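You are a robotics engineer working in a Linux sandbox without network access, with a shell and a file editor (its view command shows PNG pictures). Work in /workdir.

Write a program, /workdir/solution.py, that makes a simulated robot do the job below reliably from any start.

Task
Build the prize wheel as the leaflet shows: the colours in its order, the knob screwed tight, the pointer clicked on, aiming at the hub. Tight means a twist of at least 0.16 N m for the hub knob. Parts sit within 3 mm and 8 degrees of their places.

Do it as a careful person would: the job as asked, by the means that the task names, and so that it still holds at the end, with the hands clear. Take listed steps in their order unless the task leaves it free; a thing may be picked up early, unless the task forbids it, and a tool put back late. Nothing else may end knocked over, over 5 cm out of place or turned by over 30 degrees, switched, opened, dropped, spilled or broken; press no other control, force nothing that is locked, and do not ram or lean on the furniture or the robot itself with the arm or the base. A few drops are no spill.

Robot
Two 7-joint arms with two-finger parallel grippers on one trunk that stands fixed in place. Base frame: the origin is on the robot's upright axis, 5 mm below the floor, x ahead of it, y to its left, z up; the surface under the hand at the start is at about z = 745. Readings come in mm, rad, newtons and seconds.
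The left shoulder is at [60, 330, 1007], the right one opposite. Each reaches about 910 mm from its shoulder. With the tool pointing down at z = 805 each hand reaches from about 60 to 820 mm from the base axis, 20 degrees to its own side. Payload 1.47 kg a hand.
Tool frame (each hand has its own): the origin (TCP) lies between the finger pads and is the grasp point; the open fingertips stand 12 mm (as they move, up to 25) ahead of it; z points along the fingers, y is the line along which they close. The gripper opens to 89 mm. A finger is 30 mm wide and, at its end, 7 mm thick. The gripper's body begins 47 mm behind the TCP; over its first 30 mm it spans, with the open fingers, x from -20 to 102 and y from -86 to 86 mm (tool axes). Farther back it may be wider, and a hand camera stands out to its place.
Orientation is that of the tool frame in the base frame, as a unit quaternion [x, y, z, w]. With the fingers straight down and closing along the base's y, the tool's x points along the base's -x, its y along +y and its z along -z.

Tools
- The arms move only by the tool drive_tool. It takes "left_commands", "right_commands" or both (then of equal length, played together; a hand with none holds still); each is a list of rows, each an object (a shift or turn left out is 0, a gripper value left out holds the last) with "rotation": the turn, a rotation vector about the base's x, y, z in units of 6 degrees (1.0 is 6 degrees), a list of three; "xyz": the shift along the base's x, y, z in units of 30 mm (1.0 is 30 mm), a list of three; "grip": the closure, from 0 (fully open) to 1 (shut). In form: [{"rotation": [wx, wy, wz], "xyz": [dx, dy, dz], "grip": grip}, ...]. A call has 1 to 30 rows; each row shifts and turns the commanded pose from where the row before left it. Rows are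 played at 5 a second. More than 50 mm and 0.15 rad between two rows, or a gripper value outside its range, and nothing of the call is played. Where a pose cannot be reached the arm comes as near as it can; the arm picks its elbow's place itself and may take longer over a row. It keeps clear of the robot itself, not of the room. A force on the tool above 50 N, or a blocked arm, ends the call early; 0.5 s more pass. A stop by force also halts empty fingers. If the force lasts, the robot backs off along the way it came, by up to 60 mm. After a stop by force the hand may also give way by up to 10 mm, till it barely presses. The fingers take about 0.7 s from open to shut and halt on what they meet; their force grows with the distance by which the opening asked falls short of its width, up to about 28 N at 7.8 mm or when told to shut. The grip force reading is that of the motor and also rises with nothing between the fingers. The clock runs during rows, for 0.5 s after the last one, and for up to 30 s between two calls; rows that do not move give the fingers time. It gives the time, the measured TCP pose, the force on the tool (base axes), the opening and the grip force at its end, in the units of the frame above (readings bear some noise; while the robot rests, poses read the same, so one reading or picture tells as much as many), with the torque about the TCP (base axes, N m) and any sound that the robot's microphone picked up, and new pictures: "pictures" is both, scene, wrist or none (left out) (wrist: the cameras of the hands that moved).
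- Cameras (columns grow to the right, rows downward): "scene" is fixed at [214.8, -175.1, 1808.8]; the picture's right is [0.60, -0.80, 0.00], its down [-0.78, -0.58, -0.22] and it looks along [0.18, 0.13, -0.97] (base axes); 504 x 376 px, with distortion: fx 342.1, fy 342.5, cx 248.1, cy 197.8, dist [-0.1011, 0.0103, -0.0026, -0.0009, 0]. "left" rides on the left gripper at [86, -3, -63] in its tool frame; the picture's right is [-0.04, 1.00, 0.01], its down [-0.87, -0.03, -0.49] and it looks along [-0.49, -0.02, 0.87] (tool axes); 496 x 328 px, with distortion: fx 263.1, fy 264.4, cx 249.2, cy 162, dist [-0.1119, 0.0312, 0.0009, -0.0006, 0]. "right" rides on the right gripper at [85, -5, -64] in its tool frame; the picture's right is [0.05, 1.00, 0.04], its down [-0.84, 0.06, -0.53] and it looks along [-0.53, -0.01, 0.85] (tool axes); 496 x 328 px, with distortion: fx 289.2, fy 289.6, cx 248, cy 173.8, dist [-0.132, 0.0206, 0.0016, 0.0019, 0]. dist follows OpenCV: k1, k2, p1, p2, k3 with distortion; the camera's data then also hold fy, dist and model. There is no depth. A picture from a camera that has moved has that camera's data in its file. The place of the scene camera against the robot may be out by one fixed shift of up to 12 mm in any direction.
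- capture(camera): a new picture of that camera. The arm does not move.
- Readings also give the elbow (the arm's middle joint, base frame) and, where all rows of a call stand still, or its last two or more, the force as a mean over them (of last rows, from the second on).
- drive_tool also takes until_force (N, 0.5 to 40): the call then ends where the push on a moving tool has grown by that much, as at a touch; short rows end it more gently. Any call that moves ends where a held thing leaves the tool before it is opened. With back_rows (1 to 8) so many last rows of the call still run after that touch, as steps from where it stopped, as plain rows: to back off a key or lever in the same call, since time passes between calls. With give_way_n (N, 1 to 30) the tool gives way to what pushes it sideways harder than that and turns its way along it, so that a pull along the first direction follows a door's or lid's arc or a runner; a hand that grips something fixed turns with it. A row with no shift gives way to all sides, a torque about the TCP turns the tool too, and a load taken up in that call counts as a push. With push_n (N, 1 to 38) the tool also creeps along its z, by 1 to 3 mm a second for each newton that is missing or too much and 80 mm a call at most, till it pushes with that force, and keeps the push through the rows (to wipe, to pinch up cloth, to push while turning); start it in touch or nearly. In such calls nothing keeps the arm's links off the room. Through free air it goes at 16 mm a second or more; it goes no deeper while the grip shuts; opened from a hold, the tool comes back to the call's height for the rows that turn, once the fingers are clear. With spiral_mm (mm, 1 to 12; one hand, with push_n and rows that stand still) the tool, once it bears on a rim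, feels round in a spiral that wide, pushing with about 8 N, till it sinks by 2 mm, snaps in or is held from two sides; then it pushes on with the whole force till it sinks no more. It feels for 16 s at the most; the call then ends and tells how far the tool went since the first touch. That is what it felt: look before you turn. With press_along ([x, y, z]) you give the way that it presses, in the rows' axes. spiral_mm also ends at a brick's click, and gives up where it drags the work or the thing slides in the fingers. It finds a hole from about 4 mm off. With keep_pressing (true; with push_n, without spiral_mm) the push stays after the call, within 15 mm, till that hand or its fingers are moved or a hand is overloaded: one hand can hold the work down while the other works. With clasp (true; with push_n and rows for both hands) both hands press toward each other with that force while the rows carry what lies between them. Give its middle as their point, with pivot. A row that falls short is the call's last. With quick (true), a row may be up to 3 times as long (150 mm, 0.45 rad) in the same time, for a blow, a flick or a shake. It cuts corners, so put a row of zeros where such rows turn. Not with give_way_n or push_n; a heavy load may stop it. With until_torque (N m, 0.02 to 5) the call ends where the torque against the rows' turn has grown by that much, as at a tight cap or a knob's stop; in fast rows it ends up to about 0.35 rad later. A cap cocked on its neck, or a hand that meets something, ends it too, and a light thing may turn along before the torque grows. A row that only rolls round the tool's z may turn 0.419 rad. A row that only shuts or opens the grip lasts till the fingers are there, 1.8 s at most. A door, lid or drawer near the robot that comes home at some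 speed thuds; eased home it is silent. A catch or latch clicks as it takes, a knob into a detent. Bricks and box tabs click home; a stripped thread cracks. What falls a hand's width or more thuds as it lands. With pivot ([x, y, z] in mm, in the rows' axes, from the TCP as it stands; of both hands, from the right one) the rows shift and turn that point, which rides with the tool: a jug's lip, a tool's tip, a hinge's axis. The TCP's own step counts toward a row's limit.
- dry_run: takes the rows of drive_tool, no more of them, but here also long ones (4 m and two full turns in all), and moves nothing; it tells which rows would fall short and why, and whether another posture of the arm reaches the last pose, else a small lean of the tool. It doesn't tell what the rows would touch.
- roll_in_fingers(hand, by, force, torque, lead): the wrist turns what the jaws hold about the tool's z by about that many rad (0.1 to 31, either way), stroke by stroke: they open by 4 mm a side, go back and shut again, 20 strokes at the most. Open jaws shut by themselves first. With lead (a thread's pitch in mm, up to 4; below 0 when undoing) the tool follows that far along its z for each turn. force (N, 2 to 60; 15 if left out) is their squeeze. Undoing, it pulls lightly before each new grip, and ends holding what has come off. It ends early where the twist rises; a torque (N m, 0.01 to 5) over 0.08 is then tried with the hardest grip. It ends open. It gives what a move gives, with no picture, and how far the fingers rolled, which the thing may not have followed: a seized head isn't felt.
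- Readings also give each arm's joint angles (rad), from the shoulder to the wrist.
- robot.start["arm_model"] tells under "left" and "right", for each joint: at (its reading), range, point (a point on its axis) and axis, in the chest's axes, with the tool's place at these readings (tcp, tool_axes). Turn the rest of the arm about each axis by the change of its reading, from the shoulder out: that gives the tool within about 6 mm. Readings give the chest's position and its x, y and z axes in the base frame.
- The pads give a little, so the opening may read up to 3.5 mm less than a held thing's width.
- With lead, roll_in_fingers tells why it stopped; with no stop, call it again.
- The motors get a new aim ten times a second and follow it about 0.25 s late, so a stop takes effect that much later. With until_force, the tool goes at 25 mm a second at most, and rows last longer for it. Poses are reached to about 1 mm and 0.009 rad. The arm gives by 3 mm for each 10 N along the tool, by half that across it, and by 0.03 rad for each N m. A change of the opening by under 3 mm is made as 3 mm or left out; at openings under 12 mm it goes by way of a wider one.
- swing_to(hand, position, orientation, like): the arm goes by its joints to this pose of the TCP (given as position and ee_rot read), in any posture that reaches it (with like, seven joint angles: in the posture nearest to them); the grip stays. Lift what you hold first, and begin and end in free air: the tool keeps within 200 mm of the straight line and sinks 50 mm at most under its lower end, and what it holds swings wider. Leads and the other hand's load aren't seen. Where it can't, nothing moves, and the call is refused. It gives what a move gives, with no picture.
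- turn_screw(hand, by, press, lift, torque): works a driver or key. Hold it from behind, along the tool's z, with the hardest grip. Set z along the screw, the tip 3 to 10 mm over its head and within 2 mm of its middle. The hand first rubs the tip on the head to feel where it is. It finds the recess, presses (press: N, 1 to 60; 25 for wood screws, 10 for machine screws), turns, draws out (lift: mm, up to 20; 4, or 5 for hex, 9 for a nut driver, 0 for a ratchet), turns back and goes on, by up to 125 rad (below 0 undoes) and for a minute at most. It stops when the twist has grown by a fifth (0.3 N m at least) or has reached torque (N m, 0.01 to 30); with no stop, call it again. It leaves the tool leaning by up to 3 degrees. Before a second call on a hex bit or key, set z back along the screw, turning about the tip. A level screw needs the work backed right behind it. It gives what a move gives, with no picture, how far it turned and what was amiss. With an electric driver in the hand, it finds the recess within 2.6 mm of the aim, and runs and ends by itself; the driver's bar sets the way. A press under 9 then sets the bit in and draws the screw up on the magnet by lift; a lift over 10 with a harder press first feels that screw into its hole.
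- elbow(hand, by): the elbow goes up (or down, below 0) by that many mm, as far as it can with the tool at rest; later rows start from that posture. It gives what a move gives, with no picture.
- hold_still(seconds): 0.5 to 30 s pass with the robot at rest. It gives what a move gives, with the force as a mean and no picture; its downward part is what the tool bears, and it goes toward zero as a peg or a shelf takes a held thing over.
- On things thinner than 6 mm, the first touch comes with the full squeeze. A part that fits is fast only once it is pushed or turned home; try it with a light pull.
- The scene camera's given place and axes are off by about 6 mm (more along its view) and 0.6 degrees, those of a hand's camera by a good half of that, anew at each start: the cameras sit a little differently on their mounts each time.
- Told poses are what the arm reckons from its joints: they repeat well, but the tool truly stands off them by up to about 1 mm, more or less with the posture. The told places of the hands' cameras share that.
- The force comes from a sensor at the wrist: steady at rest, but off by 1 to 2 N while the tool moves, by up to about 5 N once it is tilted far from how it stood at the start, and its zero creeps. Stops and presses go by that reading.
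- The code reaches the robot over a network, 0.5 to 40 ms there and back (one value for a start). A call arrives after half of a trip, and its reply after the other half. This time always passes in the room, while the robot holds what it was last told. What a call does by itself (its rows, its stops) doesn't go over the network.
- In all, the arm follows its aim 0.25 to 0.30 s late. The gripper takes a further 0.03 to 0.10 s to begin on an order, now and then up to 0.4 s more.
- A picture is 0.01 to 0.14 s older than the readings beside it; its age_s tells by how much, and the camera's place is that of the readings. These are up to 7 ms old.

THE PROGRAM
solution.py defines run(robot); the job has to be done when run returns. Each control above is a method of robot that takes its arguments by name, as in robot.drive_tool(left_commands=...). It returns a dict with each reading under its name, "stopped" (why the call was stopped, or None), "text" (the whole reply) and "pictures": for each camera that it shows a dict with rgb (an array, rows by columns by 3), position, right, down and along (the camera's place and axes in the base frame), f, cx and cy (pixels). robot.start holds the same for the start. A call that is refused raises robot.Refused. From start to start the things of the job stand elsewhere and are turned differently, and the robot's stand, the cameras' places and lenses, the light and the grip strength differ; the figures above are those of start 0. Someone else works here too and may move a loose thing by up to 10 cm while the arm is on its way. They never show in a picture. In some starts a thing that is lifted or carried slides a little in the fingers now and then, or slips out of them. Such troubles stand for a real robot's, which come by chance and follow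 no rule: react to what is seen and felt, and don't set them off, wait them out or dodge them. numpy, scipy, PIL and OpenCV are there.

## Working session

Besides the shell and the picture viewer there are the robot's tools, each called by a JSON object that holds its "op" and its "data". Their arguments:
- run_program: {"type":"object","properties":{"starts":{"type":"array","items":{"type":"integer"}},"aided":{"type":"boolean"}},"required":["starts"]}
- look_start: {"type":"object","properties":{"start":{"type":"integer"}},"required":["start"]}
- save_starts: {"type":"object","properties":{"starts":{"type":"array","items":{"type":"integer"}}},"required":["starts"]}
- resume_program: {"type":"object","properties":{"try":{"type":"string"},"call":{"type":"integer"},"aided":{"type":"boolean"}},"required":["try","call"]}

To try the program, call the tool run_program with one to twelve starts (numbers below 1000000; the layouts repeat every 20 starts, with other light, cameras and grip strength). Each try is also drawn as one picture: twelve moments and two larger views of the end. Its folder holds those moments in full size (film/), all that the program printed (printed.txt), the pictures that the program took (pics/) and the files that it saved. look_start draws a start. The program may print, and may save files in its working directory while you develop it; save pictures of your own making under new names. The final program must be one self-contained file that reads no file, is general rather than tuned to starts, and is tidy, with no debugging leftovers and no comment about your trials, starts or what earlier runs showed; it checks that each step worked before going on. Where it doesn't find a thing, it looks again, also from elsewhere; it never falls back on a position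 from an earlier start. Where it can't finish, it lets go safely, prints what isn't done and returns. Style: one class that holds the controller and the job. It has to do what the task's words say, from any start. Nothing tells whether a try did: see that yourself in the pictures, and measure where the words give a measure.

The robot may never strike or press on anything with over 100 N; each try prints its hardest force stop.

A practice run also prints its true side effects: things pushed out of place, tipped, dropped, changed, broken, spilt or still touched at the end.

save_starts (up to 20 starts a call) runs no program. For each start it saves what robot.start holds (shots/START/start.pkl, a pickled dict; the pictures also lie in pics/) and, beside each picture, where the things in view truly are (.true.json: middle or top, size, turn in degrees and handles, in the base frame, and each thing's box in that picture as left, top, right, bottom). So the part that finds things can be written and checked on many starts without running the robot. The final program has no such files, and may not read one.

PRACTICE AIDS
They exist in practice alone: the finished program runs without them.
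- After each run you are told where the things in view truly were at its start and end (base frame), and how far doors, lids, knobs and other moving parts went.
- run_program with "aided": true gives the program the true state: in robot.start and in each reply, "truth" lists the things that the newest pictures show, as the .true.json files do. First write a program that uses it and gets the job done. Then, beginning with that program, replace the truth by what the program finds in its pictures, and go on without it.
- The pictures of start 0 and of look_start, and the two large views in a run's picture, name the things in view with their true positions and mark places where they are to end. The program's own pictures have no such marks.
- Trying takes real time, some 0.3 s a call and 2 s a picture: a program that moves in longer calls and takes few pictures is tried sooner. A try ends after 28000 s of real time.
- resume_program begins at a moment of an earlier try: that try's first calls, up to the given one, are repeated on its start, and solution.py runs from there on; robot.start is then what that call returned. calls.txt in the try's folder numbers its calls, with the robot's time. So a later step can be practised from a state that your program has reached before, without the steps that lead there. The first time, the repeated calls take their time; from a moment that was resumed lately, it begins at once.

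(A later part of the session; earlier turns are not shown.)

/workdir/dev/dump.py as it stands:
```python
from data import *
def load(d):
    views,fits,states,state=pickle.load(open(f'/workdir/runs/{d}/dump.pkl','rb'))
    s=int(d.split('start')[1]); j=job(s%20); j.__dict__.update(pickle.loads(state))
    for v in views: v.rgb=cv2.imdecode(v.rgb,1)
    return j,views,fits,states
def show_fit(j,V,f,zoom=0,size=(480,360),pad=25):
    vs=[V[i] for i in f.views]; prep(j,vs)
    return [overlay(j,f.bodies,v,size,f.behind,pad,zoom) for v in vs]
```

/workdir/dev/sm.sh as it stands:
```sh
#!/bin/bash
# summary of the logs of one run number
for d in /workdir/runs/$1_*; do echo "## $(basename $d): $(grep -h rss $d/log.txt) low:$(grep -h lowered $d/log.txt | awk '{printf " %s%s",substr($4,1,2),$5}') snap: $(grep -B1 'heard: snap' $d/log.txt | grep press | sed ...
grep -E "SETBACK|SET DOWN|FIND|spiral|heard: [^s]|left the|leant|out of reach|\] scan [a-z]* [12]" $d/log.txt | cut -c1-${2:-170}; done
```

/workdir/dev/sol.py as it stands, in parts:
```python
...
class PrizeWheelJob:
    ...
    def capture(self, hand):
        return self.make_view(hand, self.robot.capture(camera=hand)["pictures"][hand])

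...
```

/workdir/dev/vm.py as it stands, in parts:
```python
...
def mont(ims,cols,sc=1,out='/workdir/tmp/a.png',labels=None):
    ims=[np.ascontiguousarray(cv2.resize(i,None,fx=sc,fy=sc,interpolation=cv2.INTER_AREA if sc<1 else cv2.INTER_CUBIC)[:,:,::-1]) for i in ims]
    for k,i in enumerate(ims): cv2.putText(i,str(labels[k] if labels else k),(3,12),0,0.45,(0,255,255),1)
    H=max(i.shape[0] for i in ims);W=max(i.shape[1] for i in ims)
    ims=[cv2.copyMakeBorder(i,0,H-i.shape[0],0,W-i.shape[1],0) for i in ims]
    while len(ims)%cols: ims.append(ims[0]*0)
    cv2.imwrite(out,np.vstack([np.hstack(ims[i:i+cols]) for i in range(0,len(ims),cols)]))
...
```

{"op": "run_program", "data": {"starts": [5,17,0,3,4,8,9,11], "aided": true}}

```text
start 5: the program ran to its end; ended at 772 s after 384 calls; force stops 0; side effects: none; picture: runs/017_start5/film.png
truly, at the start (base frame, mm): wheel stand middle [462.0, 47.0, 791.0], turned -100.0 degrees; bearing ring middle [705.0, 223.0, 750.0], turned -133.0 degrees; wheel disc middle [400.0, 274.0, 770.0], turned -94.0 degrees; purple prize wedge middle [301.0, -97.0, 767.0], turned -132.0 degrees; red prize wedge middle [517.0, -122.0, 767.0], turned 178.0 degrees; blue prize wedge middle [303.0, -271.0, 767.0], turned -57.0 degrees; orange prize wedge middle [555.0, -323.0, 766.0], turned 169.0 degrees; green prize wedge middle [422.0, -302.0, 767.0], turned 38.0 degrees; yellow prize wedge middle [421.0, -172.0, 767.0], turned -38.0 degrees; hub knob middle [565.0, 337.0, 765.0], turned 67.0 degrees; wheel pointer middle [632.0, 238.0, 750.0], turned 100.0 degrees; wheel parts board middle [445.0, 37.0, 749.0], turned -97.0 degrees; wheel leaflet middle [767.0, -44.0, 870.0], turned -85.0 degrees
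truly, at the end (base frame, mm): wheel stand middle [462.0, 47.0, 791.0], turned -101.0 degrees; wheel disc middle [436.0, 52.0, 800.0], turned -101.0 degrees; purple prize wedge middle [487.0, 43.0, 802.0], turned -101.0 degrees; red prize wedge middle [453.0, 3.0, 802.0], turned -160.0 degrees; blue prize wedge middle [402.0, 12.0, 802.0], turned 139.0 degrees; orange prize wedge middle [384.0, 62.0, 802.0], turned 80.0 degrees; green prize wedge middle [418.0, 101.0, 802.0], turned 19.0 degrees; yellow prize wedge middle [470.0, 91.0, 802.0], turned -40.0 degrees; hub knob middle [436.0, 52.0, 827.0], turned -60.0 degrees; wheel pointer middle [436.0, 232.0, 763.0], turned 180.0 degrees
the pointer lies out of reach
the pointer lies out of reach
the pointer lies out of reach
the pointer lies out of reach
the pointer lies out of reach
the pointer could not be fitted; not fitted: pointer

start 17: the program ran to its end; ended at 638 s after 387 calls; force stops 1, the hardest at 61 N; side effects: none; picture: runs/017_start17/film.png
truly, at the start (base frame, mm): wheel stand middle [403.0, 7.0, 783.0], turned -66.0 degrees; bearing ring middle [524.0, 212.0, 754.0], turned 126.0 degrees; wheel disc middle [340.0, 268.0, 763.0], turned -51.0 degrees; red prize wedge middle [669.0, -238.0, 751.0], turned 176.0 degrees; purple prize wedge middle [458.0, -173.0, 761.0], turned -94.0 degrees; blue prize wedge middle [363.0, -219.0, 761.0], turned -81.0 degrees; orange prize wedge middle [624.0, -364.0, 751.0], turned 119.0 degrees; green prize wedge middle [507.0, -331.0, 761.0], turned 55.0 degrees; yellow prize wedge middle [326.0, -305.0, 761.0], turned -152.0 degrees; hub knob middle [553.0, 345.0, 758.0], turned -154.0 degrees; wheel pointer middle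 [607.0, 149.0, 744.0], turned 98.0 degrees; wheel parts board middle [447.0, 6.0, 743.0], turned -86.0 degrees; wheel leaflet middle [748.0, 58.0, 867.0], turned -83.0 degrees
truly, at the end (base frame, mm): wheel stand middle [402.0, 7.0, 783.0], turned -66.0 degrees; wheel disc middle [378.0, -3.0, 792.0], turned -64.0 degrees; red prize wedge middle [669.0, -238.0, 751.0], turned 176.0 degrees; purple prize wedge middle [458.0, -173.0, 761.0], turned -94.0 degrees; blue prize wedge middle [363.0, -218.0, 761.0], turned -81.0 degrees; orange prize wedge middle [624.0, -364.0, 751.0], turned 119.0 degrees; green prize wedge middle [507.0, -331.0, 761.0], turned 55.0 degrees; yellow prize wedge middle [326.0, -304.0, 761.0], turned -152.0 degrees; hub knob middle [346.0, 16.0, 795.0], turned 132.0 degrees; wheel pointer middle [607.0, 149.0, 744.0], turned 98.0 degrees; green staff t-shirt middle [659.0, 608.0, 779.0], its own corners (two of the hem, then the upper outer ends) [[733.0, 506.0, 740.0], [539.0, 614.0, 740.0], [546.0, 597.0, 757.0], [712.0, 614.0, 739.0]], the middle of its top edge [582.0, 657.0, 749.0], 14% lying open
the knob did not come tight (the grip shut on nothing)
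the fingers met something beside the knob
the fingers met something beside the knob
the left hand did not arrive (stopped in row 3 (left hand): the force on the tool passed its limit at 61 N (the readings are from after the stop); the commanded pose is now the measured one)
the left hand did not arrive (out of reach)
the knob could not be fitted; not fitted: red, orange, yellow, green, blue, purple, knob, pointer

start 0: the program ran to its end; ended at 643 s after 336 calls; force stops 0; side effects: none; picture: runs/017_start0/film.png
truly, at the start (base frame, mm): wheel stand middle [524.0, -51.0, 790.0], turned 8.0 degrees; bearing ring middle [755.0, 196.0, 751.0], turned 96.0 degrees; wheel disc middle [465.0, 259.0, 770.0], turned 53.0 degrees; purple prize wedge middle [568.0, -240.0, 768.0], turned -136.0 degrees; red prize wedge middle [695.0, -216.0, 768.0], turned -133.0 degrees; blue prize wedge middle [707.0, -397.0, 768.0], turned -30.0 degrees; orange prize wedge middle [436.0, -226.0, 768.0], turned 87.0 degrees; green prize wedge middle [532.0, -431.0, 762.0], turned 42.0 degrees; yellow prize wedge middle [424.0, -371.0, 768.0], turned -24.0 degrees; hub knob middle [620.0, 223.0, 765.0], turned 59.0 degrees; wheel pointer middle [699.0, 92.0, 763.0], turned 21.0 degrees; wheel parts board middle [577.0, -47.0, 750.0], turned -92.0 degrees
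truly, at the end (base frame, mm): wheel stand middle [524.0, -51.0, 790.0], turned 8.0 degrees; wheel disc middle [528.0, -77.0, 799.0], turned 67.0 degrees; purple prize wedge middle [522.0, -28.0, 801.0], turned 7.0 degrees; red prize wedge middle [568.0, -48.0, 801.0], turned -53.0 degrees; blue prize wedge middle [575.0, -97.0, 801.0], turned -113.0 degrees; orange prize wedge middle [534.0, -127.0, 801.0], turned -172.0 degrees; green prize wedge middle [488.0, -108.0, 801.0], turned 127.0 degrees; yellow prize wedge middle [482.0, -58.0, 801.0], turned 67.0 degrees; hub knob middle [528.0, -77.0, 826.0], turned 32.0 degrees; wheel pointer middle [514.0, 19.0, 808.0], turned 7.0 degrees
the fingers met something beside the ring
the right hand was held up (stopped in row 6 (right hand): the held thing left the tool; the commanded pose is now the measured one)
the wheel is built: purple, red, blue, orange, green, yellow

start 3: the program ran to its end; ended at 714 s after 379 calls; force stops 0; side effects: none; picture: runs/017_start3/film.png
truly, at the start (base frame, mm): wheel stand middle [402.0, 121.0, 794.0], turned 4.0 degrees; bearing ring middle [563.0, 429.0, 764.0], turned -46.0 degrees; wheel disc middle [394.0, 348.0, 773.0], turned -63.0 degrees; blue prize wedge middle [265.0, -40.0, 769.0], turned 72.0 degrees; purple prize wedge middle [550.0, -99.0, 771.0], turned 73.0 degrees; yellow prize wedge middle [298.0, -275.0, 761.0], turned -7.0 degrees; orange prize wedge middle [603.0, -173.0, 765.0], turned -178.0 degrees; green prize wedge middle [419.0, -262.0, 766.0], turned -44.0 degrees; red prize wedge middle [411.0, -70.0, 771.0], turned -41.0 degrees; hub knob middle [526.0, 317.0, 769.0], turned 99.0 degrees; wheel pointer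 middle [547.0, 230.0, 767.0], turned 86.0 degrees; wheel parts board middle [427.0, 106.0, 753.0], turned -91.0 degrees; wheel leaflet middle [744.0, 176.0, 873.0], turned -94.0 degrees
truly, at the end (base frame, mm): wheel stand middle [402.0, 122.0, 794.0], turned 4.0 degrees; wheel disc middle [404.0, 95.0, 802.0], turned -59.0 degrees; blue prize wedge middle [403.0, 147.0, 805.0], turned 1.0 degrees; purple prize wedge middle [448.0, 122.0, 805.0], turned -59.0 degrees; yellow prize wedge middle [449.0, 70.0, 805.0], turned -120.0 degrees; orange prize wedge middle [405.0, 45.0, 805.0], turned -180.0 degrees; green prize wedge middle [360.0, 70.0, 805.0], turned 121.0 degrees; red prize wedge middle [359.0, 121.0, 805.0], turned 60.0 degrees; hub knob middle [404.0, 95.0, 830.0], turned -167.0 degrees; wheel pointer middle [397.0, 194.0, 811.0], turned 3.0 degrees; wheel parts board middle [427.0, 106.0, 753.0], turned -91.0 degrees
the right hand did not arrive (out of reach)
the red did not sink into its pocket
the wheel is built: blue, purple, yellow, orange, green, red

start 4: the program ran to its end; ended at 686 s after 316 calls; force stops 0; side effects: none; picture: runs/017_start4/film.png
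truly, at the start (base frame, mm): wheel stand middle [549.0, 132.0, 790.0], turned -102.0 degrees; bearing ring middle [583.0, 295.0, 761.0], turned -128.0 degrees; wheel disc middle [385.0, 405.0, 770.0], turned -68.0 degrees; blue prize wedge middle [650.0, -174.0, 768.0], turned -61.0 degrees; purple prize wedge middle [749.0, -137.0, 758.0], turned 100.0 degrees; yellow prize wedge middle [417.0, -245.0, 768.0], turned -15.0 degrees; orange prize wedge middle [615.0, -74.0, 768.0], turned -167.0 degrees; green prize wedge middle [532.0, -192.0, 768.0], turned 142.0 degrees; red prize wedge middle [448.0, -68.0, 768.0], turned 4.0 degrees; hub knob middle [607.0, 368.0, 766.0], turned 102.0 degrees; wheel pointer middle [641.0, 220.0, 764.0], turned 144.0 degrees; wheel parts board middle [508.0, 113.0, 750.0], turned -82.0 degrees; wheel leaflet middle [790.0, 227.0, 873.0], turned -88.0 degrees
truly, at the end (base frame, mm): wheel stand middle [549.0, 131.0, 790.0], turned -102.0 degrees; wheel disc middle [524.0, 137.0, 799.0], turned -38.0 degrees; blue prize wedge middle [589.0, 117.0, 809.0], turned -68.0 degrees; purple prize wedge middle [749.0, -137.0, 758.0], turned 100.0 degrees; yellow prize wedge middle [417.0, -245.0, 768.0], turned -15.0 degrees; orange prize wedge middle [615.0, -74.0, 768.0], turned -167.0 degrees; green prize wedge middle [532.0, -192.0, 768.0], turned 142.0 degrees; red prize wedge middle [448.0, -68.0, 768.0], turned 4.0 degrees; hub knob middle [524.0, 137.0, 825.0], turned 120.0 degrees; wheel pointer middle [641.0, 220.0, 764.0], turned 144.0 degrees; wheel parts board middle [508.0, 113.0, 750.0], turned -82.0 degrees
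the right hand did not arrive (out of reach)
the right hand did not arrive (out of reach)
the blue was not found
the blue was not found
the fingers met something beside the blue
the blue could not be fitted; not fitted: red, orange, yellow, green, blue, purple, pointer

start 8: the program ran to its end; ended at 677 s after 379 calls; force stops 0; side effects: none; picture: runs/017_start8/film.png
truly, at the start (base frame, mm): wheel stand middle [432.0, -139.0, 797.0], turned 62.0 degrees; bearing ring middle [827.0, 70.0, 755.0], turned 10.0 degrees; wheel disc middle [523.0, 139.0, 775.0], turned -112.0 degrees; purple prize wedge middle [473.0, -439.0, 772.0], turned -96.0 degrees; red prize wedge middle [594.0, -360.0, 772.0], turned 109.0 degrees; yellow prize wedge middle [350.0, -463.0, 772.0], turned 2.0 degrees; orange prize wedge middle [637.0, -483.0, 770.0], turned 34.0 degrees; green prize wedge middle [510.0, -311.0, 772.0], turned -93.0 degrees; blue prize wedge middle [389.0, -319.0, 772.0], turned -86.0 degrees; hub knob middle [727.0, 132.0, 770.0], turned -165.0 degrees; wheel pointer middle [709.0, 22.0, 768.0], turned 78.0 degrees; wheel parts board middle [545.0, -148.0, 753.0], turned -102.0 degrees
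truly, at the end (base frame, mm): wheel stand middle [432.0, -139.0, 797.0], turned 62.0 degrees; wheel disc middle [457.0, -152.0, 806.0], turned -117.0 degrees; purple prize wedge middle [408.0, -127.0, 809.0], turned 63.0 degrees; red prize wedge middle [455.0, -97.0, 809.0], turned 3.0 degrees; yellow prize wedge middle [503.0, -122.0, 809.0], turned -57.0 degrees; orange prize wedge middle [506.0, -177.0, 809.0], turned -118.0 degrees; green prize wedge middle [460.0, -208.0, 809.0], turned -177.0 degrees; blue prize wedge middle [412.0, -182.0, 809.0], turned 123.0 degrees; hub knob middle [457.0, -152.0, 836.0], turned -152.0 degrees; wheel pointer middle [363.0, -103.0, 816.0], turned 63.0 degrees; wheel parts board middle [545.0, -148.0, 753.0], turned -102.0 degrees
the right hand was held up (stopped in row 4 (right hand): the held thing left the tool; the commanded pose is now the measured one)
the wheel is built: purple, red, yellow, orange, green, blue

start 9: the program ran to its end; ended at 199 s after 116 calls; force stops 0; side effects: none; picture: runs/017_start9/film.png
truly, at the start (base frame, mm): wheel stand middle [557.0, 79.0, 787.0], turned -72.0 degrees; bearing ring middle [613.0, 457.0, 749.0], turned 136.0 degrees; wheel disc middle [398.0, 295.0, 764.0], turned 27.0 degrees; red prize wedge middle [770.0, -177.0, 755.0], turned 28.0 degrees; yellow prize wedge middle [539.0, -220.0, 762.0], turned -46.0 degrees; purple prize wedge middle [666.0, -217.0, 762.0], turned -59.0 degrees; orange prize wedge middle [564.0, -52.0, 762.0], turned 163.0 degrees; green prize wedge middle [456.0, -282.0, 762.0], turned -156.0 degrees; blue prize wedge middle [384.0, -123.0, 758.0], turned -63.0 degrees; hub knob middle [602.0, 343.0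, 759.0], turned -175.0 degrees; wheel pointer middle [600.0, 238.0, 757.0], turned -138.0 degrees; wheel parts board middle [519.0, 80.0, 742.0], turned -79.0 degrees
truly, at the end (base frame, mm): wheel stand middle [557.0, 79.0, 787.0], turned -72.0 degrees; wheel disc middle [530.0, 70.0, 796.0], turned 48.0 degrees; red prize wedge middle [770.0, -177.0, 755.0], turned 28.0 degrees; yellow prize wedge middle [539.0, -220.0, 762.0], turned -46.0 degrees; purple prize wedge middle [666.0, -217.0, 762.0], turned -59.0 degrees; orange prize wedge middle [564.0, -52.0, 762.0], turned 163.0 degrees; green prize wedge middle [456.0, -282.0, 762.0], turned -156.0 degrees; blue prize wedge middle [384.0, -123.0, 758.0], turned -63.0 degrees; hub knob middle [602.0, 343.0, 759.0], turned -175.0 degrees; wheel pointer middle [600.0, 238.0, 757.0], turned -138.0 degrees; green staff t-shirt middle [659.0, 702.0, 778.0], its own corners (two of the hem, then the upper outer ends) [[744.0, 609.0, 739.0], [539.0, 694.0, 739.0], [548.0, 678.0, 757.0], [711.0, 714.0, 739.0]], the middle of its top edge [577.0, 742.0, 749.0], 14% lying open
the wheel was not found again
the wheel was not found again; not fitted: red, orange, yellow, green, blue, purple, disc, knob, pointer

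start 11: the program ran to its end; ended at 227 s after 124 calls; force stops 0; side effects: none; picture: runs/017_start11/film.png
truly, at the start (base frame, mm): wheel stand middle [586.0, 68.0, 786.0], turned -90.0 degrees; bearing ring middle [785.0, 281.0, 746.0], turned -91.0 degrees; wheel disc middle [514.0, 366.0, 765.0], turned 24.0 degrees; purple prize wedge middle [651.0, -101.0, 762.0], turned 40.0 degrees; red prize wedge middle [485.0, -225.0, 762.0], turned -63.0 degrees; yellow prize wedge middle [406.0, -201.0, 762.0], turned -34.0 degrees; orange prize wedge middle [589.0, -315.0, 753.0], turned -127.0 degrees; green prize wedge middle [534.0, -117.0, 762.0], turned 123.0 degrees; blue prize wedge middle [437.0, -95.0, 762.0], turned -109.0 degrees; hub knob middle [701.0, 358.0, 760.0], turned 63.0 degrees; wheel pointer middle [633.0, 188.0, 758.0], turned -44.0 degrees; wheel parts board middle [570.0, 78.0, 745.0], turned -102.0 degrees
truly, at the end (base frame, mm): wheel stand middle [586.0, 68.0, 786.0], turned -90.0 degrees; bearing ring middle [785.0, 281.0, 746.0], turned -91.0 degrees; wheel disc middle [514.0, 366.0, 765.0], turned 24.0 degrees; purple prize wedge middle [651.0, -101.0, 762.0], turned 40.0 degrees; yellow prize wedge middle [406.0, -201.0, 762.0], turned -34.0 degrees; green prize wedge middle [534.0, -117.0, 762.0], turned 123.0 degrees; blue prize wedge middle [437.0, -95.0, 762.0], turned -109.0 degrees; hub knob middle [701.0, 358.0, 760.0], turned 63.0 degrees; wheel pointer middle [634.0, 188.0, 758.0], turned -44.0 degrees
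the fingers met something beside the ring
the fingers met something beside the ring
the fingers met something beside the ring
the fingers met something beside the ring
the fingers met something beside the ring
the ring could not be fitted; not fitted: red, orange, yellow, green, blue, purple, disc, ring, knob, pointer
```

```bash
cd /workdir; dev/sm.sh 017 | grep "^##"; echo; echo 11; sed -n '5,12p' runs/017_start11/log.txt | cut -c1-200; echo 9; grep -A12 "install disc" runs/017_start9/log.txt | cut -c1-190 | tail -9;  echo 17; grep -A14 "install knob" runs/017_start17/log.txt | cut -c1-290; grep -B3 "61 N" runs/017_start17/log.txt | head -4| cut -c1-200
```

```text
## 017_start0: [336 643] rss 225 cpu 47 low: ri0.3 di0.3 kn8.2 pu-0.1 re0.2 bl0.1 or-0.4 gr-0.1 ye0.0 po10.0 po1.6 snap: -4.2, 3.6, 19.1]  [8.0, 68.0] [8.0, 68.0]
## 017_start11: [124 227] rss 225 cpu 29 low: snap:  
## 017_start17: [387 638] rss 228 cpu 70 low: ri41.6 ri-0.0 di0.1 kn8.5 snap:  
## 017_start3: [379 714] rss 225 cpu 49 low: ri0.8 di-0.2 kn10.1 bl-0.1 pu-0.1 ye-0.2 or0.2 gr0.1 re6.4 re-0.2 po3.1 snap: -4.3, 2.4, 15.9]  [4.0, -56.0] [4.0, -56.0]
## 017_start4: [316 686] rss 227 cpu 67 low: ri1.3 di29.9 di0.5 kn7.8 snap:   [-102.0, -42.0] [-102.0, -42.0]
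## 017_start5: [384 772] rss 226 cpu 63 low: ri0.5 di0.1 kn9.1 pu0.2 re-0.0 bl-0.3 or0.6 gr0.3 ye0.2 snap:   [-101.0, -100.0] [-101.0, -100.0]
## 017_start8: [379 677] rss 229 cpu 46 low: ri1.8 di33.1 di0.4 kn7.1 pu0.3 re0.1 ye-0.3 or-0.1 gr-0.0 bl-0.2 po1.8 snap: -3.9, 6.0, 20.9]  [62.0, -118.0] [62.0, -118.0]
## 017_start9: [116 199] rss 227 cpu 31 low: ri1.1 di33.4 di-0.0 snap:  

11
[51 92] == install ring
[55 104] loose ring f2 0.87 tilt 0 [-0.7 -0.3  0.9 -0.   0. ]
[55 104] take ring lean 8 yaw 126 w 32.9
[58 108]     drive_tool left {'until_force': 4} [783.0, 282.9, 774.1] F [-0.6, -0.7, 0.6] M 0.01 w 47.2 ['stopped in row 5 (left hand): FORCE th']
[58 110] SETBACK RuntimeError: the fingers met something beside the ring
[60 110]     drive_tool right {'until_force': 15} [389.8, -439.6, 1089.7] F [0.3, -0.1, -0.1] M 0.01 w 88.8 []
[62 115]     drive_tool left {'until_force': 15} [783.1, 283.3, 844.0] F [-0.2, -0.6, -0.4] M 0.01 w 59.2 []
[62 119] FIND WHEEL left
9
[85 148]     drive_tool left {'until_force': 8} [398.6, 295.5, 798.3] F [0.4, 0.1, -1.7] M 0.01 w 32.8 []
[87 151] held disc f7 d [ 0.2 -0.1  0.3 -0.1 -0.1 -0.1] | disc 0.83 n246 [ 0.6  0.8 -0.4 -0.3  0.2] | stand 0.00 n0 [ 0.6  0.9 -0.7  0.5  0. ]
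[89 152] held disc f8 d [-0.1  0.2  0.  -0.   0.   0.1] | disc 0.82 n246 [ 0.4  0.8 -0.7  0.3  0.2] | stand 0.00 n0 [ 0.6  0.9 -0.7  0.5  0. ]
[90 152]     drive_tool left {'until_force': 5} [530.4, 69.9, 851.0] F [0.3, 0.1, -2.0] M 0.03 w 32.8 ['stopped in row 7 (left hand): FORCE th']
[90 155] lowered disc 33.4
[91 155]     drive_tool left {'push_n': 6, 'spiral_mm': 3, 'press_along': [-0.0, -0.0, -1.0]} [529.8, 70.6, 817.7] F [0.3, 0.1, -1.7] M 0.02 w 32.8 ['the left tool went since the first touch
[92 159]     drive_tool left {'until_force': 5} [530.1, 70.4, 817.6] F [-0.4, 0.8, 2.4] M 0.02 w 32.8 []
[92 160] lowered disc -0.0
[98 167] seat disc f9 d [-0.1  0.1  0.5  0.1  0.1 -0.3] | disc 0.89 n892 [ 0.5  0.9 -0.2  0.1  0.2] | stand 0.68 n191 [ 1.4  0.8 -0.6  1.2  0. ]
17
[98 177] == install knob
[102 184] loose knob f10 0.89 tilt 0 [-0.6  0.   1.1  0.   0. ]
[102 184] take knob lean 0 yaw 127 w 28.4
[106 188]     drive_tool left {'until_force': 4} [552.6, 344.7, 776.7] F [-0.1, 0.0, 0.2] M 0.0 w 42.4 []
[108 190]     drive_tool left {'until_force': 8} [552.6, 344.9, 789.0] F [0.0, -0.2, -0.3] M 0.0 w 28.0 []
[110 195] held knob f11 d [-0.3  0.1  0.   0.  -0.1  0.1] | knob 0.72 n29 [-0.5  0.9  1.   0.   0.4] | stand 0.78 n149 [ 0.6 -1.1  1.2  0.8  0. ] | disc 0.93 n409 [ 0.2  0.1 -0.1 -0.1  0.2]
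[112 196] held knob f12 d [-0.3 -0.1 -0.  -0.  -0.1  0.1] | knob 0.75 n29 [-0.5  0.4  0.2 -0.   0.3] | stand 0.83 n138 [ 0.4 -0.2  0.9  0.3  0. ] | disc 0.91 n361 [ 0.1 -0.   0.1 -0.   0.2]
[116 199]     drive_tool left {'until_force': 5} [378.8, -3.5, 845.0] F [-0.3, -1.4, -3.5] M 0.0 w 27.2 ['stopped in row 4 (left hand): FORCE th']
[116 200] lowered knob 8.5
[117 200]     roll_in_fingers left {'hand': 'left', 'by': 25, 'force': 25, 'torque': 0.21, 'lead': 1.25} [378.3, -3.3, 845.9] F [0.1, 0.0, 0.2] M 0.0 w 0.0 ['fingers rolled: 2.618', 'strokes: 2', 'stopped: the grip shut on nothing']
[117 221] SETBACK RuntimeError: the knob did not come tight (the grip shut on nothing)
[119 222]     drive_tool right {'until_force': 15} [390.7, -440.8, 1087.6] F [0.0, 0.5, -0.4] M 0.0 w 88.8 []
[121 226]     drive_tool left {'until_force': 15} [377.8, -3.1, 916.5] F [-0.1, -0.1, 0.0] M -0.01 w 12.0 []
[121 230] FIND WHEEL left
[124 232] seat knob f13 d [-0.7 -0.7 -0.1  0.   0.   0.4] | stand 0.73 n111 [ 0.9 -1.2  0.9  0.8  0. ] | disc 0.94 n458 [0.3 0.1 0.2 0.  0.2]
[306 504] scan left 2
[318 525] loose knob f22 0.60 tilt 5 [128.2  27.5 -50.2  -0.  -85.5]
[318 525] take knob lean 0 yaw 115 w 28.4
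[320 528]     drive_tool left {} [475.3, 33.2, 800.2] F [-1.0, -1.3, 2.1] M -0.01 w 48.0 ['stops so far: 1, the hardest at 61 N', 'stopped in row 3 (left hand): the force on the tool passed its limit 
```

```bash
cd /workdir && echo 4; grep -A12 "install blue" runs/017_start4/log.txt | cut -c1-300; echo 3; grep -B5 "SETBACK" runs/017_start3/log.txt | cut -c1-260; echo 5; grep -A22 "install pointer" runs/017_start5/log.txt | grep -E "loose|take|SET|held" | cut -c1-160
```

```text
4
[130 351] == install blue
[135 362] loose blue f14 0.75 tilt 0 [ 0.6 -0.  -0.2  0.3  0. ]
[135 362] take blue lean 0 yaw -196 w 11.4
[144 372]     drive_tool right {'until_force': 4} [668.0, -164.2, 790.0] F [0.4, 0.3, 0.0] M -0.01 w 24.9 []
[146 375]     drive_tool right {'until_force': 8} [668.3, -163.9, 802.6] F [0.2, 0.4, -0.5] M -0.01 w 11.2 []
[147 376]     drive_tool right {} [619.4, 21.2, 883.5] F [0.0, 0.2, -0.3] M -0.01 w 11.2 ['right hand out of reach, approached as far as the arm can: row 7 (row 7: joint 1 at its end (1 is at the shoulder); short by 21.0 mm and 0.052 rad)']
[148 378] held blue f15 d [0.  0.3 0.1 0.1 0.3 0.3] | wedge 0.91 n90 [-0.1 -1.2  0.  -0.5  0.4] | stand 0.84 n135 [ 0.5  0.7  1.  -0.3  0. ] | disc 0.82 n96 [ 0.8 -0.1 -0.3  0.2  0.4]
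[149 378]     drive_tool right {} [619.1, 22.3, 882.3] F [0.2, 0.2, -0.1] M -0.01 w 11.2 ['right hand out of reach, approached as far as the arm can: row 1 (row 1: joint 1 at its end (1 is at the shoulder); short by 13.0 mm and 0.035 rad)']
[149 379] SETBACK RuntimeError: the right hand did not arrive (out of reach)
[150 379]     drive_tool right {'until_force': 15} [619.0, 21.1, 890.4] F [0.0, 0.4, -0.4] M -0.01 w 11.2 ['right hand out of reach, approached as far as the arm can: row 2 (row 2: joint 1 at its end (1 is at the shoulder); short by 3.0 mm and 0.0 rad)']
[152 381]     drive_tool left {'until_force': 15} [389.7, 440.5, 1095.5] F [0.3, -0.1, -0.3] M -0.01 w 88.9 []
[152 385] FIND WHEEL right
[155 387] seat blue f16 d [-0.7  0.9  0.  -0.  -0.   0.6] | stand 0.78 n82 [ 0.2 -0.3  1.   0.5  0. ] | disc 0.83 n425 [ 0.3 -0.4 -0.1  0.1  0.4]
3
[271 558] take red lean 0 yaw -116 w 11.6
[274 562]     drive_tool right {'until_force': 4} [422.4, -52.9, 793.1] F [0.2, 0.2, 0.5] M 0.0 w 26.0 []
[276 565]     drive_tool right {'until_force': 8} [422.7, -53.4, 805.0] F [0.1, -0.1, 0.0] M -0.02 w 11.6 []
[278 570] held red f35 d [ 0.2 -0.1  0.1 -0.1 -0.2 -0.5] | wedge 0.82 n108 [-1.2  0.7 -0.6  0.7  0.1] | stand 0.82 n110 [-1.1  0.3 -1.   0.2  0. ] | disc 0.77 n194 [-1.7  0.9 -0.7  0.1  0.1]
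[279 570]     drive_tool right {} [341.1, 126.4, 865.5] F [-0.1, 0.0, 0.0] M 0.01 w 11.6 ['right hand out of reach, approached as far as the arm can: row 2 (row 2: joint 1 at its end (1 is at the shoulder); short by 12.0 mm and 0.0 rad)']
[279 572] SETBACK RuntimeError: the right hand did not arrive (out of reach)
--
[302 606]     drive_tool right {'until_force': 8} [393.8, -113.4, 804.9] F [0.0, -0.1, -0.1] M -0.02 w 11.6 []
[304 611] held red f39 d [ 0.4  0.3  0.1 -0.2  0.  -0.2] | wedge 0.84 n140 [-0.  -0.1 -1.3  0.5  0.2] | stand 0.77 n120 [-0.3 -0.6 -1.   0.1  0. ] | disc 0.68 n215 [-0.1  0.3 -0.8 -1.7  0.1]
[307 613] held red f40 d [ 0.3 -0.4  0.2 -0.1  0.2 -0.1] | wedge 0.81 n139 [-0.4  0.1 -0.8  0.6  0.3] | stand 0.76 n109 [-0.  -0.8 -0.9  0.3  0. ] | disc 0.65 n198 [-0.1 -0.1 -1.2 -1.3  0.1]
[310 615]     drive_tool right {'until_force': 4} [341.3, 129.3, 832.3] F [-0.1, 0.0, 0.1] M -0.01 w 11.6 ['stopped in row 4 (right hand): FORCE t']
[310 616] lowered red 6.4
[310 616] SETBACK RuntimeError: the red did not sink into its pocket
5
[303 603] loose pointer f38 0.59 tilt 90 [  0.8   0.3   0.7 170.    1. ]
[303 603] take pointer lean 8 yaw 90 w 17.5
[317 627] held pointer f39 d [ 0.4  0.5 -0.   0.  -0.3 -0.9] | pointer 0.49 n69 [   0.8    1.4   -0.4 -179.3  -86.8] | stand 0.00 n0 [0.8 0.7 1.1 0.3 0. ] | dis
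[322 640] SET DOWN right [436.1 242.9 755.3]
[332 664] loose pointer f40 0.88 tilt 180 [ 0.2  0.1  0.3 -0.8 -0. ]
[332 664] SETBACK RuntimeError: the pointer lies out of reach
[343 685] loose pointer f43 0.84 tilt 180 [-0.2  0.2 -0.3 -0.8 -0. ]
[343 685] SETBACK RuntimeError: the pointer lies out of reach
```

```bash
cd /workdir && grep -E "take|until_force': 4" runs/017_start11/log.txt | cut -c1-150; grep "seat disc" runs/017_start9/log.txt | cut -c1-200; cat > tmp/a1.py <<'EOF'
from dump import *
ims=[]
j,V,F,S=load('017_start11'); ims+=show_fit(j,V,F[2],size=(400,300),pad=55)
j,V,F,S=load('017_start3'); ims+=show_fit(j,V,F[40],None,size=(400,300),pad=5)
j,V,F,S=load('017_start5')
for k in (38,39): ims+=show_fit(j,V,F[k],size=(400,300),pad=25)
j,V,F,S=load('017_start17'); print([(k,f.tag,round(f.bodies[0].score,2)) for k,f in enumerate(F)][13:])
ims+=show_fit(j,V,F[14],size=(400,300),pad=55); ims+=show_fit(j,V,F[22],size=(400,300),pad=55)[:1]
mont(ims,3)
EOF
./py tmp/a1.py
```

```text
[55 104] take ring lean 8 yaw 126 w 32.9
[58 108]     drive_tool left {'until_force': 4} [783.0, 282.9, 774.1] F [-0.6, -0.7, 0.6] M 0.01 w 47.2 ['stopped in row 5 (left hand): FORCE th']
[69 129] take ring lean 8 yaw 212 w 32.9
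[72 133]     drive_tool left {'until_force': 4} [782.7, 279.7, 774.2] F [-0.1, -0.7, 1.2] M 0.01 w 47.2 ['stopped in row 5 (left hand): FORCE th']
[83 154] take ring lean 8 yaw 129 w 32.9
[88 158]     drive_tool left {'until_force': 4} [783.4, 282.9, 774.1] F [0.4, -0.6, 0.3] M 0.02 w 46.4 ['stopped in row 4 (left hand): FORCE th']
[99 179] take ring lean 8 yaw 216 w 32.9
[102 183]     drive_tool left {'until_force': 4} [783.2, 279.5, 774.1] F [-0.5, -0.6, 1.0] M 0.01 w 47.2 ['stopped in row 5 (left hand): FORCE th']
[113 204] take ring lean 8 yaw 54 w 32.9
[116 209]     drive_tool left {'until_force': 4} [782.5, 279.2, 774.3] F [-0.3, -1.4, 1.2] M 0.01 w 47.2 ['stopped in row 5 (left hand): FORCE th']
[98 167] seat disc f9 d [-0.1  0.1  0.5  0.1  0.1 -0.3] | disc 0.89 n892 [ 0.5  0.9 -0.2  0.1  0.2] | stand 0.68 n191 [ 1.4  0.8 -0.6  1.2  0. ]
[98 167] seat disc f10 d [-1.   0.6  0.4  0.1  0.1 -1.1] | disc 0.89 n892 [ 0.5  0.9 -0.2  0.1  0.2] | stand 0.68 n191 [ 1.5  0.7 -0.6  1.2  0. ]
[100 169] seat disc f11 d [ 0.8 -1.  -0.1  0.  -0.  -0.2] | stand 0.23 n401 [-73.4 -37.   -0.7  22.7   0. ]
[102 172] seat disc f12 d [ 0.2 -1.4 -0.1  0.   0.   1. ] | stand 0.19 n763 [-42.  -35.4  -0.7  18.3   0. ]
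[104 175] seat disc f13 d [ 1.  -0.9  0.1  0.   0.   0.4] | stand 0.21 n1096 [-54.   17.7  -0.6  47.6   0. ]
[111 187] seat disc f14 d [ 0.9  2.1  0.1 -0.  -0.  -1.1] | stand 0.20 n390 [-53.3  15.5  -0.6  46.1   0. ]
[113 191] seat disc f15 d [ 0.1 -1.4 -0.   0.   0.  -1.1] | stand 0.19 n770 [-39.4 -41.8  -0.6  16.2   0. ]
[115 194] seat disc f16 d [-0.2 -2.3 -0.2  0.  -0.   1.8] | stand 0.19 n1163 [-70.2 -55.6  -0.8  24.8   0. ]
[(13, 'seat', np.float64(0.73)), (14, 'seat', np.float64(0.73)), (15, 'loose', np.float64(0.42)), (16, 'loose', np.float64(0.78)), (17, 'seat', np.float64(0.84)), (18, 'seat', np.float64(0.84)), (19, 'loose', np.float64(0.58)), (20, 'seat', np.float64(0.8)), (21, 'seat', np.float64(0.8)), (22, 'loose', np.float64(0.6)), (23, 'seat', np.float64(0.79)), (24, 'seat', np.float64(0.8)), (25, 'loose', np.float64(0.75)), (26, 'seat', np.float64(0.83)), (27, 'seat', np.float64(0.83))]
```

View /workdir/tmp/a.png

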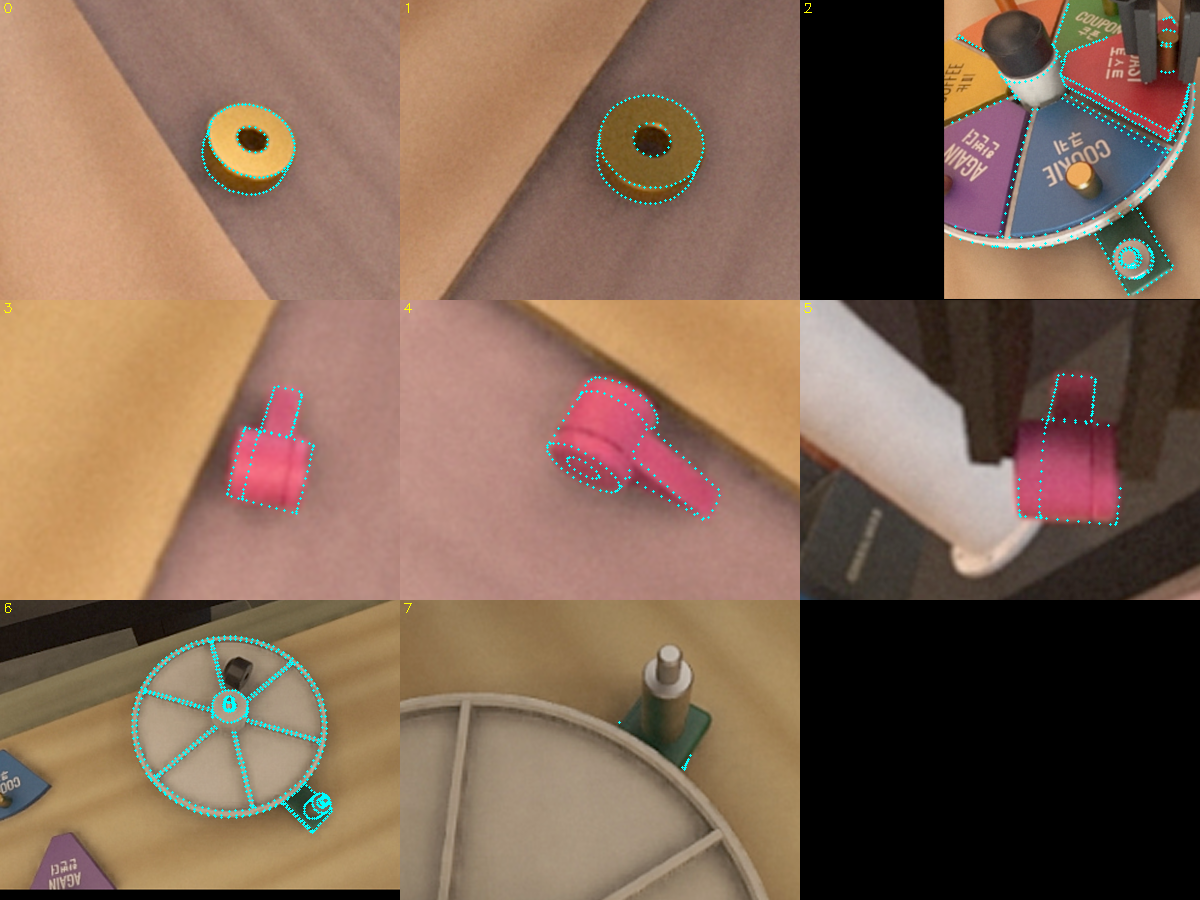

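```bash
cd /workdir && sed -n '112,119p' runs/017_start17/calls.txt; cat > solution.py <<'EOF'
def run(robot):
    def say(r): print(r['t'],r['left_position'],r['left_force'],r['left_torque'],r['left_grip_width'],r['left_joint angles'][6],r['stopped'])
    say(robot.start); robot.capture(camera='left')
    for k in range(14):
        r=robot.drive_tool(left_commands=[{'xyz':[0,0,-1/30]}],pictures='wrist' if k in (6,9,13) else 'none'); say(r)
        if r['left_force'][2]>6: break
    for k in range(3):
        r=robot.roll_in_fingers(hand='left',by=1.3,force=25,torque=.21,lead=1.25); say(r); robot.capture(camera='left')
EOF
```

```text
112 196.3 s capture
113 197.3 s drive_tool
114 198.3 s drive_tool
115 199.2 s drive_tool
116 200.5 s drive_tool
117 220.9 s roll_in_fingers
118 221.7 s drive_tool
119 225.3 s drive_tool
```

{"op": "resume_program", "data": {"try": "017_start17", "call": 114, "aided": true}}

```text
start 17: the program ran to its end; ended at 242 s after 18 calls; force stops 0; side effects: the hand isn't clear of prize wheel; picture: runs/018_start17/film.png
truly, at the start (base frame, mm): wheel stand middle [403.0, 7.0, 783.0], turned -66.0 degrees; bearing ring middle [524.0, 212.0, 754.0], turned 126.0 degrees; wheel disc middle [340.0, 268.0, 763.0], turned -51.0 degrees; red prize wedge middle [669.0, -238.0, 751.0], turned 176.0 degrees; purple prize wedge middle [458.0, -173.0, 761.0], turned -94.0 degrees; blue prize wedge middle [363.0, -219.0, 761.0], turned -81.0 degrees; orange prize wedge middle [624.0, -364.0, 751.0], turned 119.0 degrees; green prize wedge middle [507.0, -331.0, 761.0], turned 55.0 degrees; yellow prize wedge middle [326.0, -305.0, 761.0], turned -152.0 degrees; hub knob middle [553.0, 345.0, 758.0], turned -154.0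 degrees; wheel pointer middle [607.0, 149.0, 744.0], turned 98.0 degrees; wheel parts board middle [447.0, 6.0, 743.0], turned -86.0 degrees; wheel leaflet middle [748.0, 58.0, 867.0], turned -83.0 degrees
truly, at the end (base frame, mm): wheel stand middle [401.0, 8.0, 783.0], turned -66.0 degrees; wheel disc middle [378.0, -3.0, 792.0], turned -66.0 degrees; red prize wedge middle [669.0, -238.0, 751.0], turned 176.0 degrees; purple prize wedge middle [458.0, -173.0, 761.0], turned -94.0 degrees; blue prize wedge middle [363.0, -219.0, 761.0], turned -81.0 degrees; orange prize wedge middle [624.0, -364.0, 751.0], turned 119.0 degrees; green prize wedge middle [507.0, -332.0, 761.0], turned 55.0 degrees; yellow prize wedge middle [326.0, -305.0, 761.0], turned -152.0 degrees; hub knob middle [378.0, -3.0, 826.0], turned -23.0 degrees; wheel pointer middle [607.0, 149.0, 744.0], turned 98.0 degrees; wheel parts board middle [447.0, 6.0, 743.0], turned -86.0 degrees; wheel leaflet middle [748.0, 58.0, 867.0], turned -83.0 degrees
198.3 [378.9, -3.2, 853.8] [0.2, -0.2, 0.0] [0.03, 0.02, 0.0] 28.0 -0.122 None
199.1 [378.7, -3.3, 852.6] [0.1, -0.1, 0.0] [0.01, 0.01, 0.0] 28.0 -0.122 None
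199.8 [378.7, -3.3, 851.7] [0.1, -0.1, 0.0] [0.01, 0.0, -0.01] 28.0 -0.124 None
200.6 [378.4, -3.3, 850.4] [0.1, -0.1, -0.1] [0.0, 0.01, -0.01] 28.0 -0.126 None
201.4 [378.5, -3.3, 849.3] [-0.1, -0.1, -0.1] [0.01, 0.0, 0.0] 28.0 -0.126 None
202.2 [378.6, -3.5, 848.9] [0.2, -0.1, 0.0] [-0.01, 0.03, 0.0] 28.0 -0.126 None
203.1 [378.6, -3.2, 847.2] [0.0, -0.2, -0.1] [0.03, -0.01, 0.0] 28.0 -0.127 None
203.9 [378.8, -3.5, 846.8] [-0.1, 0.1, 1.1] [0.01, 0.01, 0.01] 28.0 -0.129 None
204.6 [378.2, -3.3, 845.8] [-1.2, 1.9, 0.1] [0.06, 0.03, -0.01] 27.5 -0.127 None
205.4 [378.4, -3.6, 845.2] [-1.9, 3.4, 1.9] [0.09, 0.04, 0.01] 27.5 -0.127 None
206.2 [378.4, -3.6, 845.3] [-1.1, 1.3, 2.6] [0.13, 0.0, 0.02] 27.5 -0.126 None
207.0 [378.5, -3.6, 845.2] [-2.4, 2.7, 6.8] [0.14, -0.07, 0.02] 27.5 -0.138 None
213.8 [377.4, -3.6, 841.8] [-0.2, 0.0, 0.2] [-0.01, -0.03, -0.01] 41.6 -1.372 None
220.8 [377.2, -2.8, 841.8] [0.0, 0.0, 0.1] [0.0, 0.0, -0.01] 41.6 -2.635 None
241.9 [377.9, -3.0, 841.5] [-0.1, 0.0, 0.2] [0.01, -0.02, 0.0] 41.3 -1.836 None
```

```bash
cd /workdir && ./py - <<'EOF'
from dump import *
fs=sorted(glob.glob('runs/018_start17/pics/*left.png')); print(fs)
ims=[cv2.imread(f)[::-1,::-1,::-1][0:190,140:360] for f in fs]
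mont([(255*(i/255)**.7).astype(np.uint8) for i in ims],4,1.5)
EOF
grep -h -B1 -A1 "lowered knob" runs/017*/log.txt | cut -c1-170 | grep -v lowered
```

```text
['runs/018_start17/pics/137_left.png', 'runs/018_start17/pics/144_left.png', 'runs/018_start17/pics/148_left.png', 'runs/018_start17/pics/151_left.png', 'runs/018_start17/pics/154_left.png', 'runs/018_start17/pics/157_left.png']
[121 204]     drive_tool left {'until_force': 5} [527.8, -76.9, 850.3] F [0.2, -0.5, -0.7] M 0.01 w 27.5 ['stopped in row 5 (left hand): FORCE th']
[122 205]     roll_in_fingers left {'hand': 'left', 'by': 25, 'force': 25, 'torque': 0.21, 'lead': 1.25} [528.3, -77.0, 848.1] F [0.2, -0.1, -0.4] M 0.01 w 41.6 ['fingers
--
[116 199]     drive_tool left {'until_force': 5} [378.8, -3.5, 845.0] F [-0.3, -1.4, -3.5] M 0.0 w 27.2 ['stopped in row 4 (left hand): FORCE th']
[117 200]     roll_in_fingers left {'hand': 'left', 'by': 25, 'force': 25, 'torque': 0.21, 'lead': 1.25} [378.3, -3.3, 845.9] F [0.1, 0.0, 0.2] M 0.0 w 0.0 ['fingers roll
--
[132 194]     drive_tool left {'until_force': 5} [404.5, 95.0, 857.0] F [-0.3, 0.9, 1.0] M 0.0 w 27.5 ['stopped in row 4 (left hand): FORCE th']
[133 195]     roll_in_fingers left {'hand': 'left', 'by': 25, 'force': 25, 'torque': 0.21, 'lead': 1.25} [403.9, 95.6, 856.3] F [-0.1, 0.6, 0.2] M 0.0 w 42.0 ['fingers ro
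--
[119 192]     drive_tool left {'until_force': 5} [525.6, 136.5, 850.9] F [0.2, -0.1, 0.2] M -0.01 w 27.9 ['stopped in row 5 (left hand): FORCE th']
[120 194]     roll_in_fingers left {'hand': 'left', 'by': 25, 'force': 25, 'torque': 0.21, 'lead': 1.25} [525.2, 137.0, 847.6] F [0.1, 0.0, -0.2] M -0.01 w 42.5 ['fingers
--
[127 201]     drive_tool left {'until_force': 5} [436.2, 52.1, 853.8] F [0.1, 0.4, 0.5] M 0.0 w 29.1 ['stopped in row 4 (left hand): FORCE th']
[128 202]     roll_in_fingers left {'hand': 'left', 'by': 25, 'force': 25, 'torque': 0.21, 'lead': 1.25} [436.4, 51.4, 850.5] F [0.4, 0.3, -0.1] M 0.0 w 44.0 ['fingers ro
--
[131 208]     drive_tool left {'until_force': 5} [457.2, -151.7, 858.6] F [-0.4, 0.5, 0.4] M 0.0 w 31.2 ['stopped in row 5 (left hand): FORCE th']
[132 210]     roll_in_fingers left {'hand': 'left', 'by': 25, 'force': 25, 'torque': 0.21, 'lead': 1.25} [457.4, -151.9, 855.4] F [-0.2, 0.1, 0.3] M 0.0 w 47.2 ['fingers 
```

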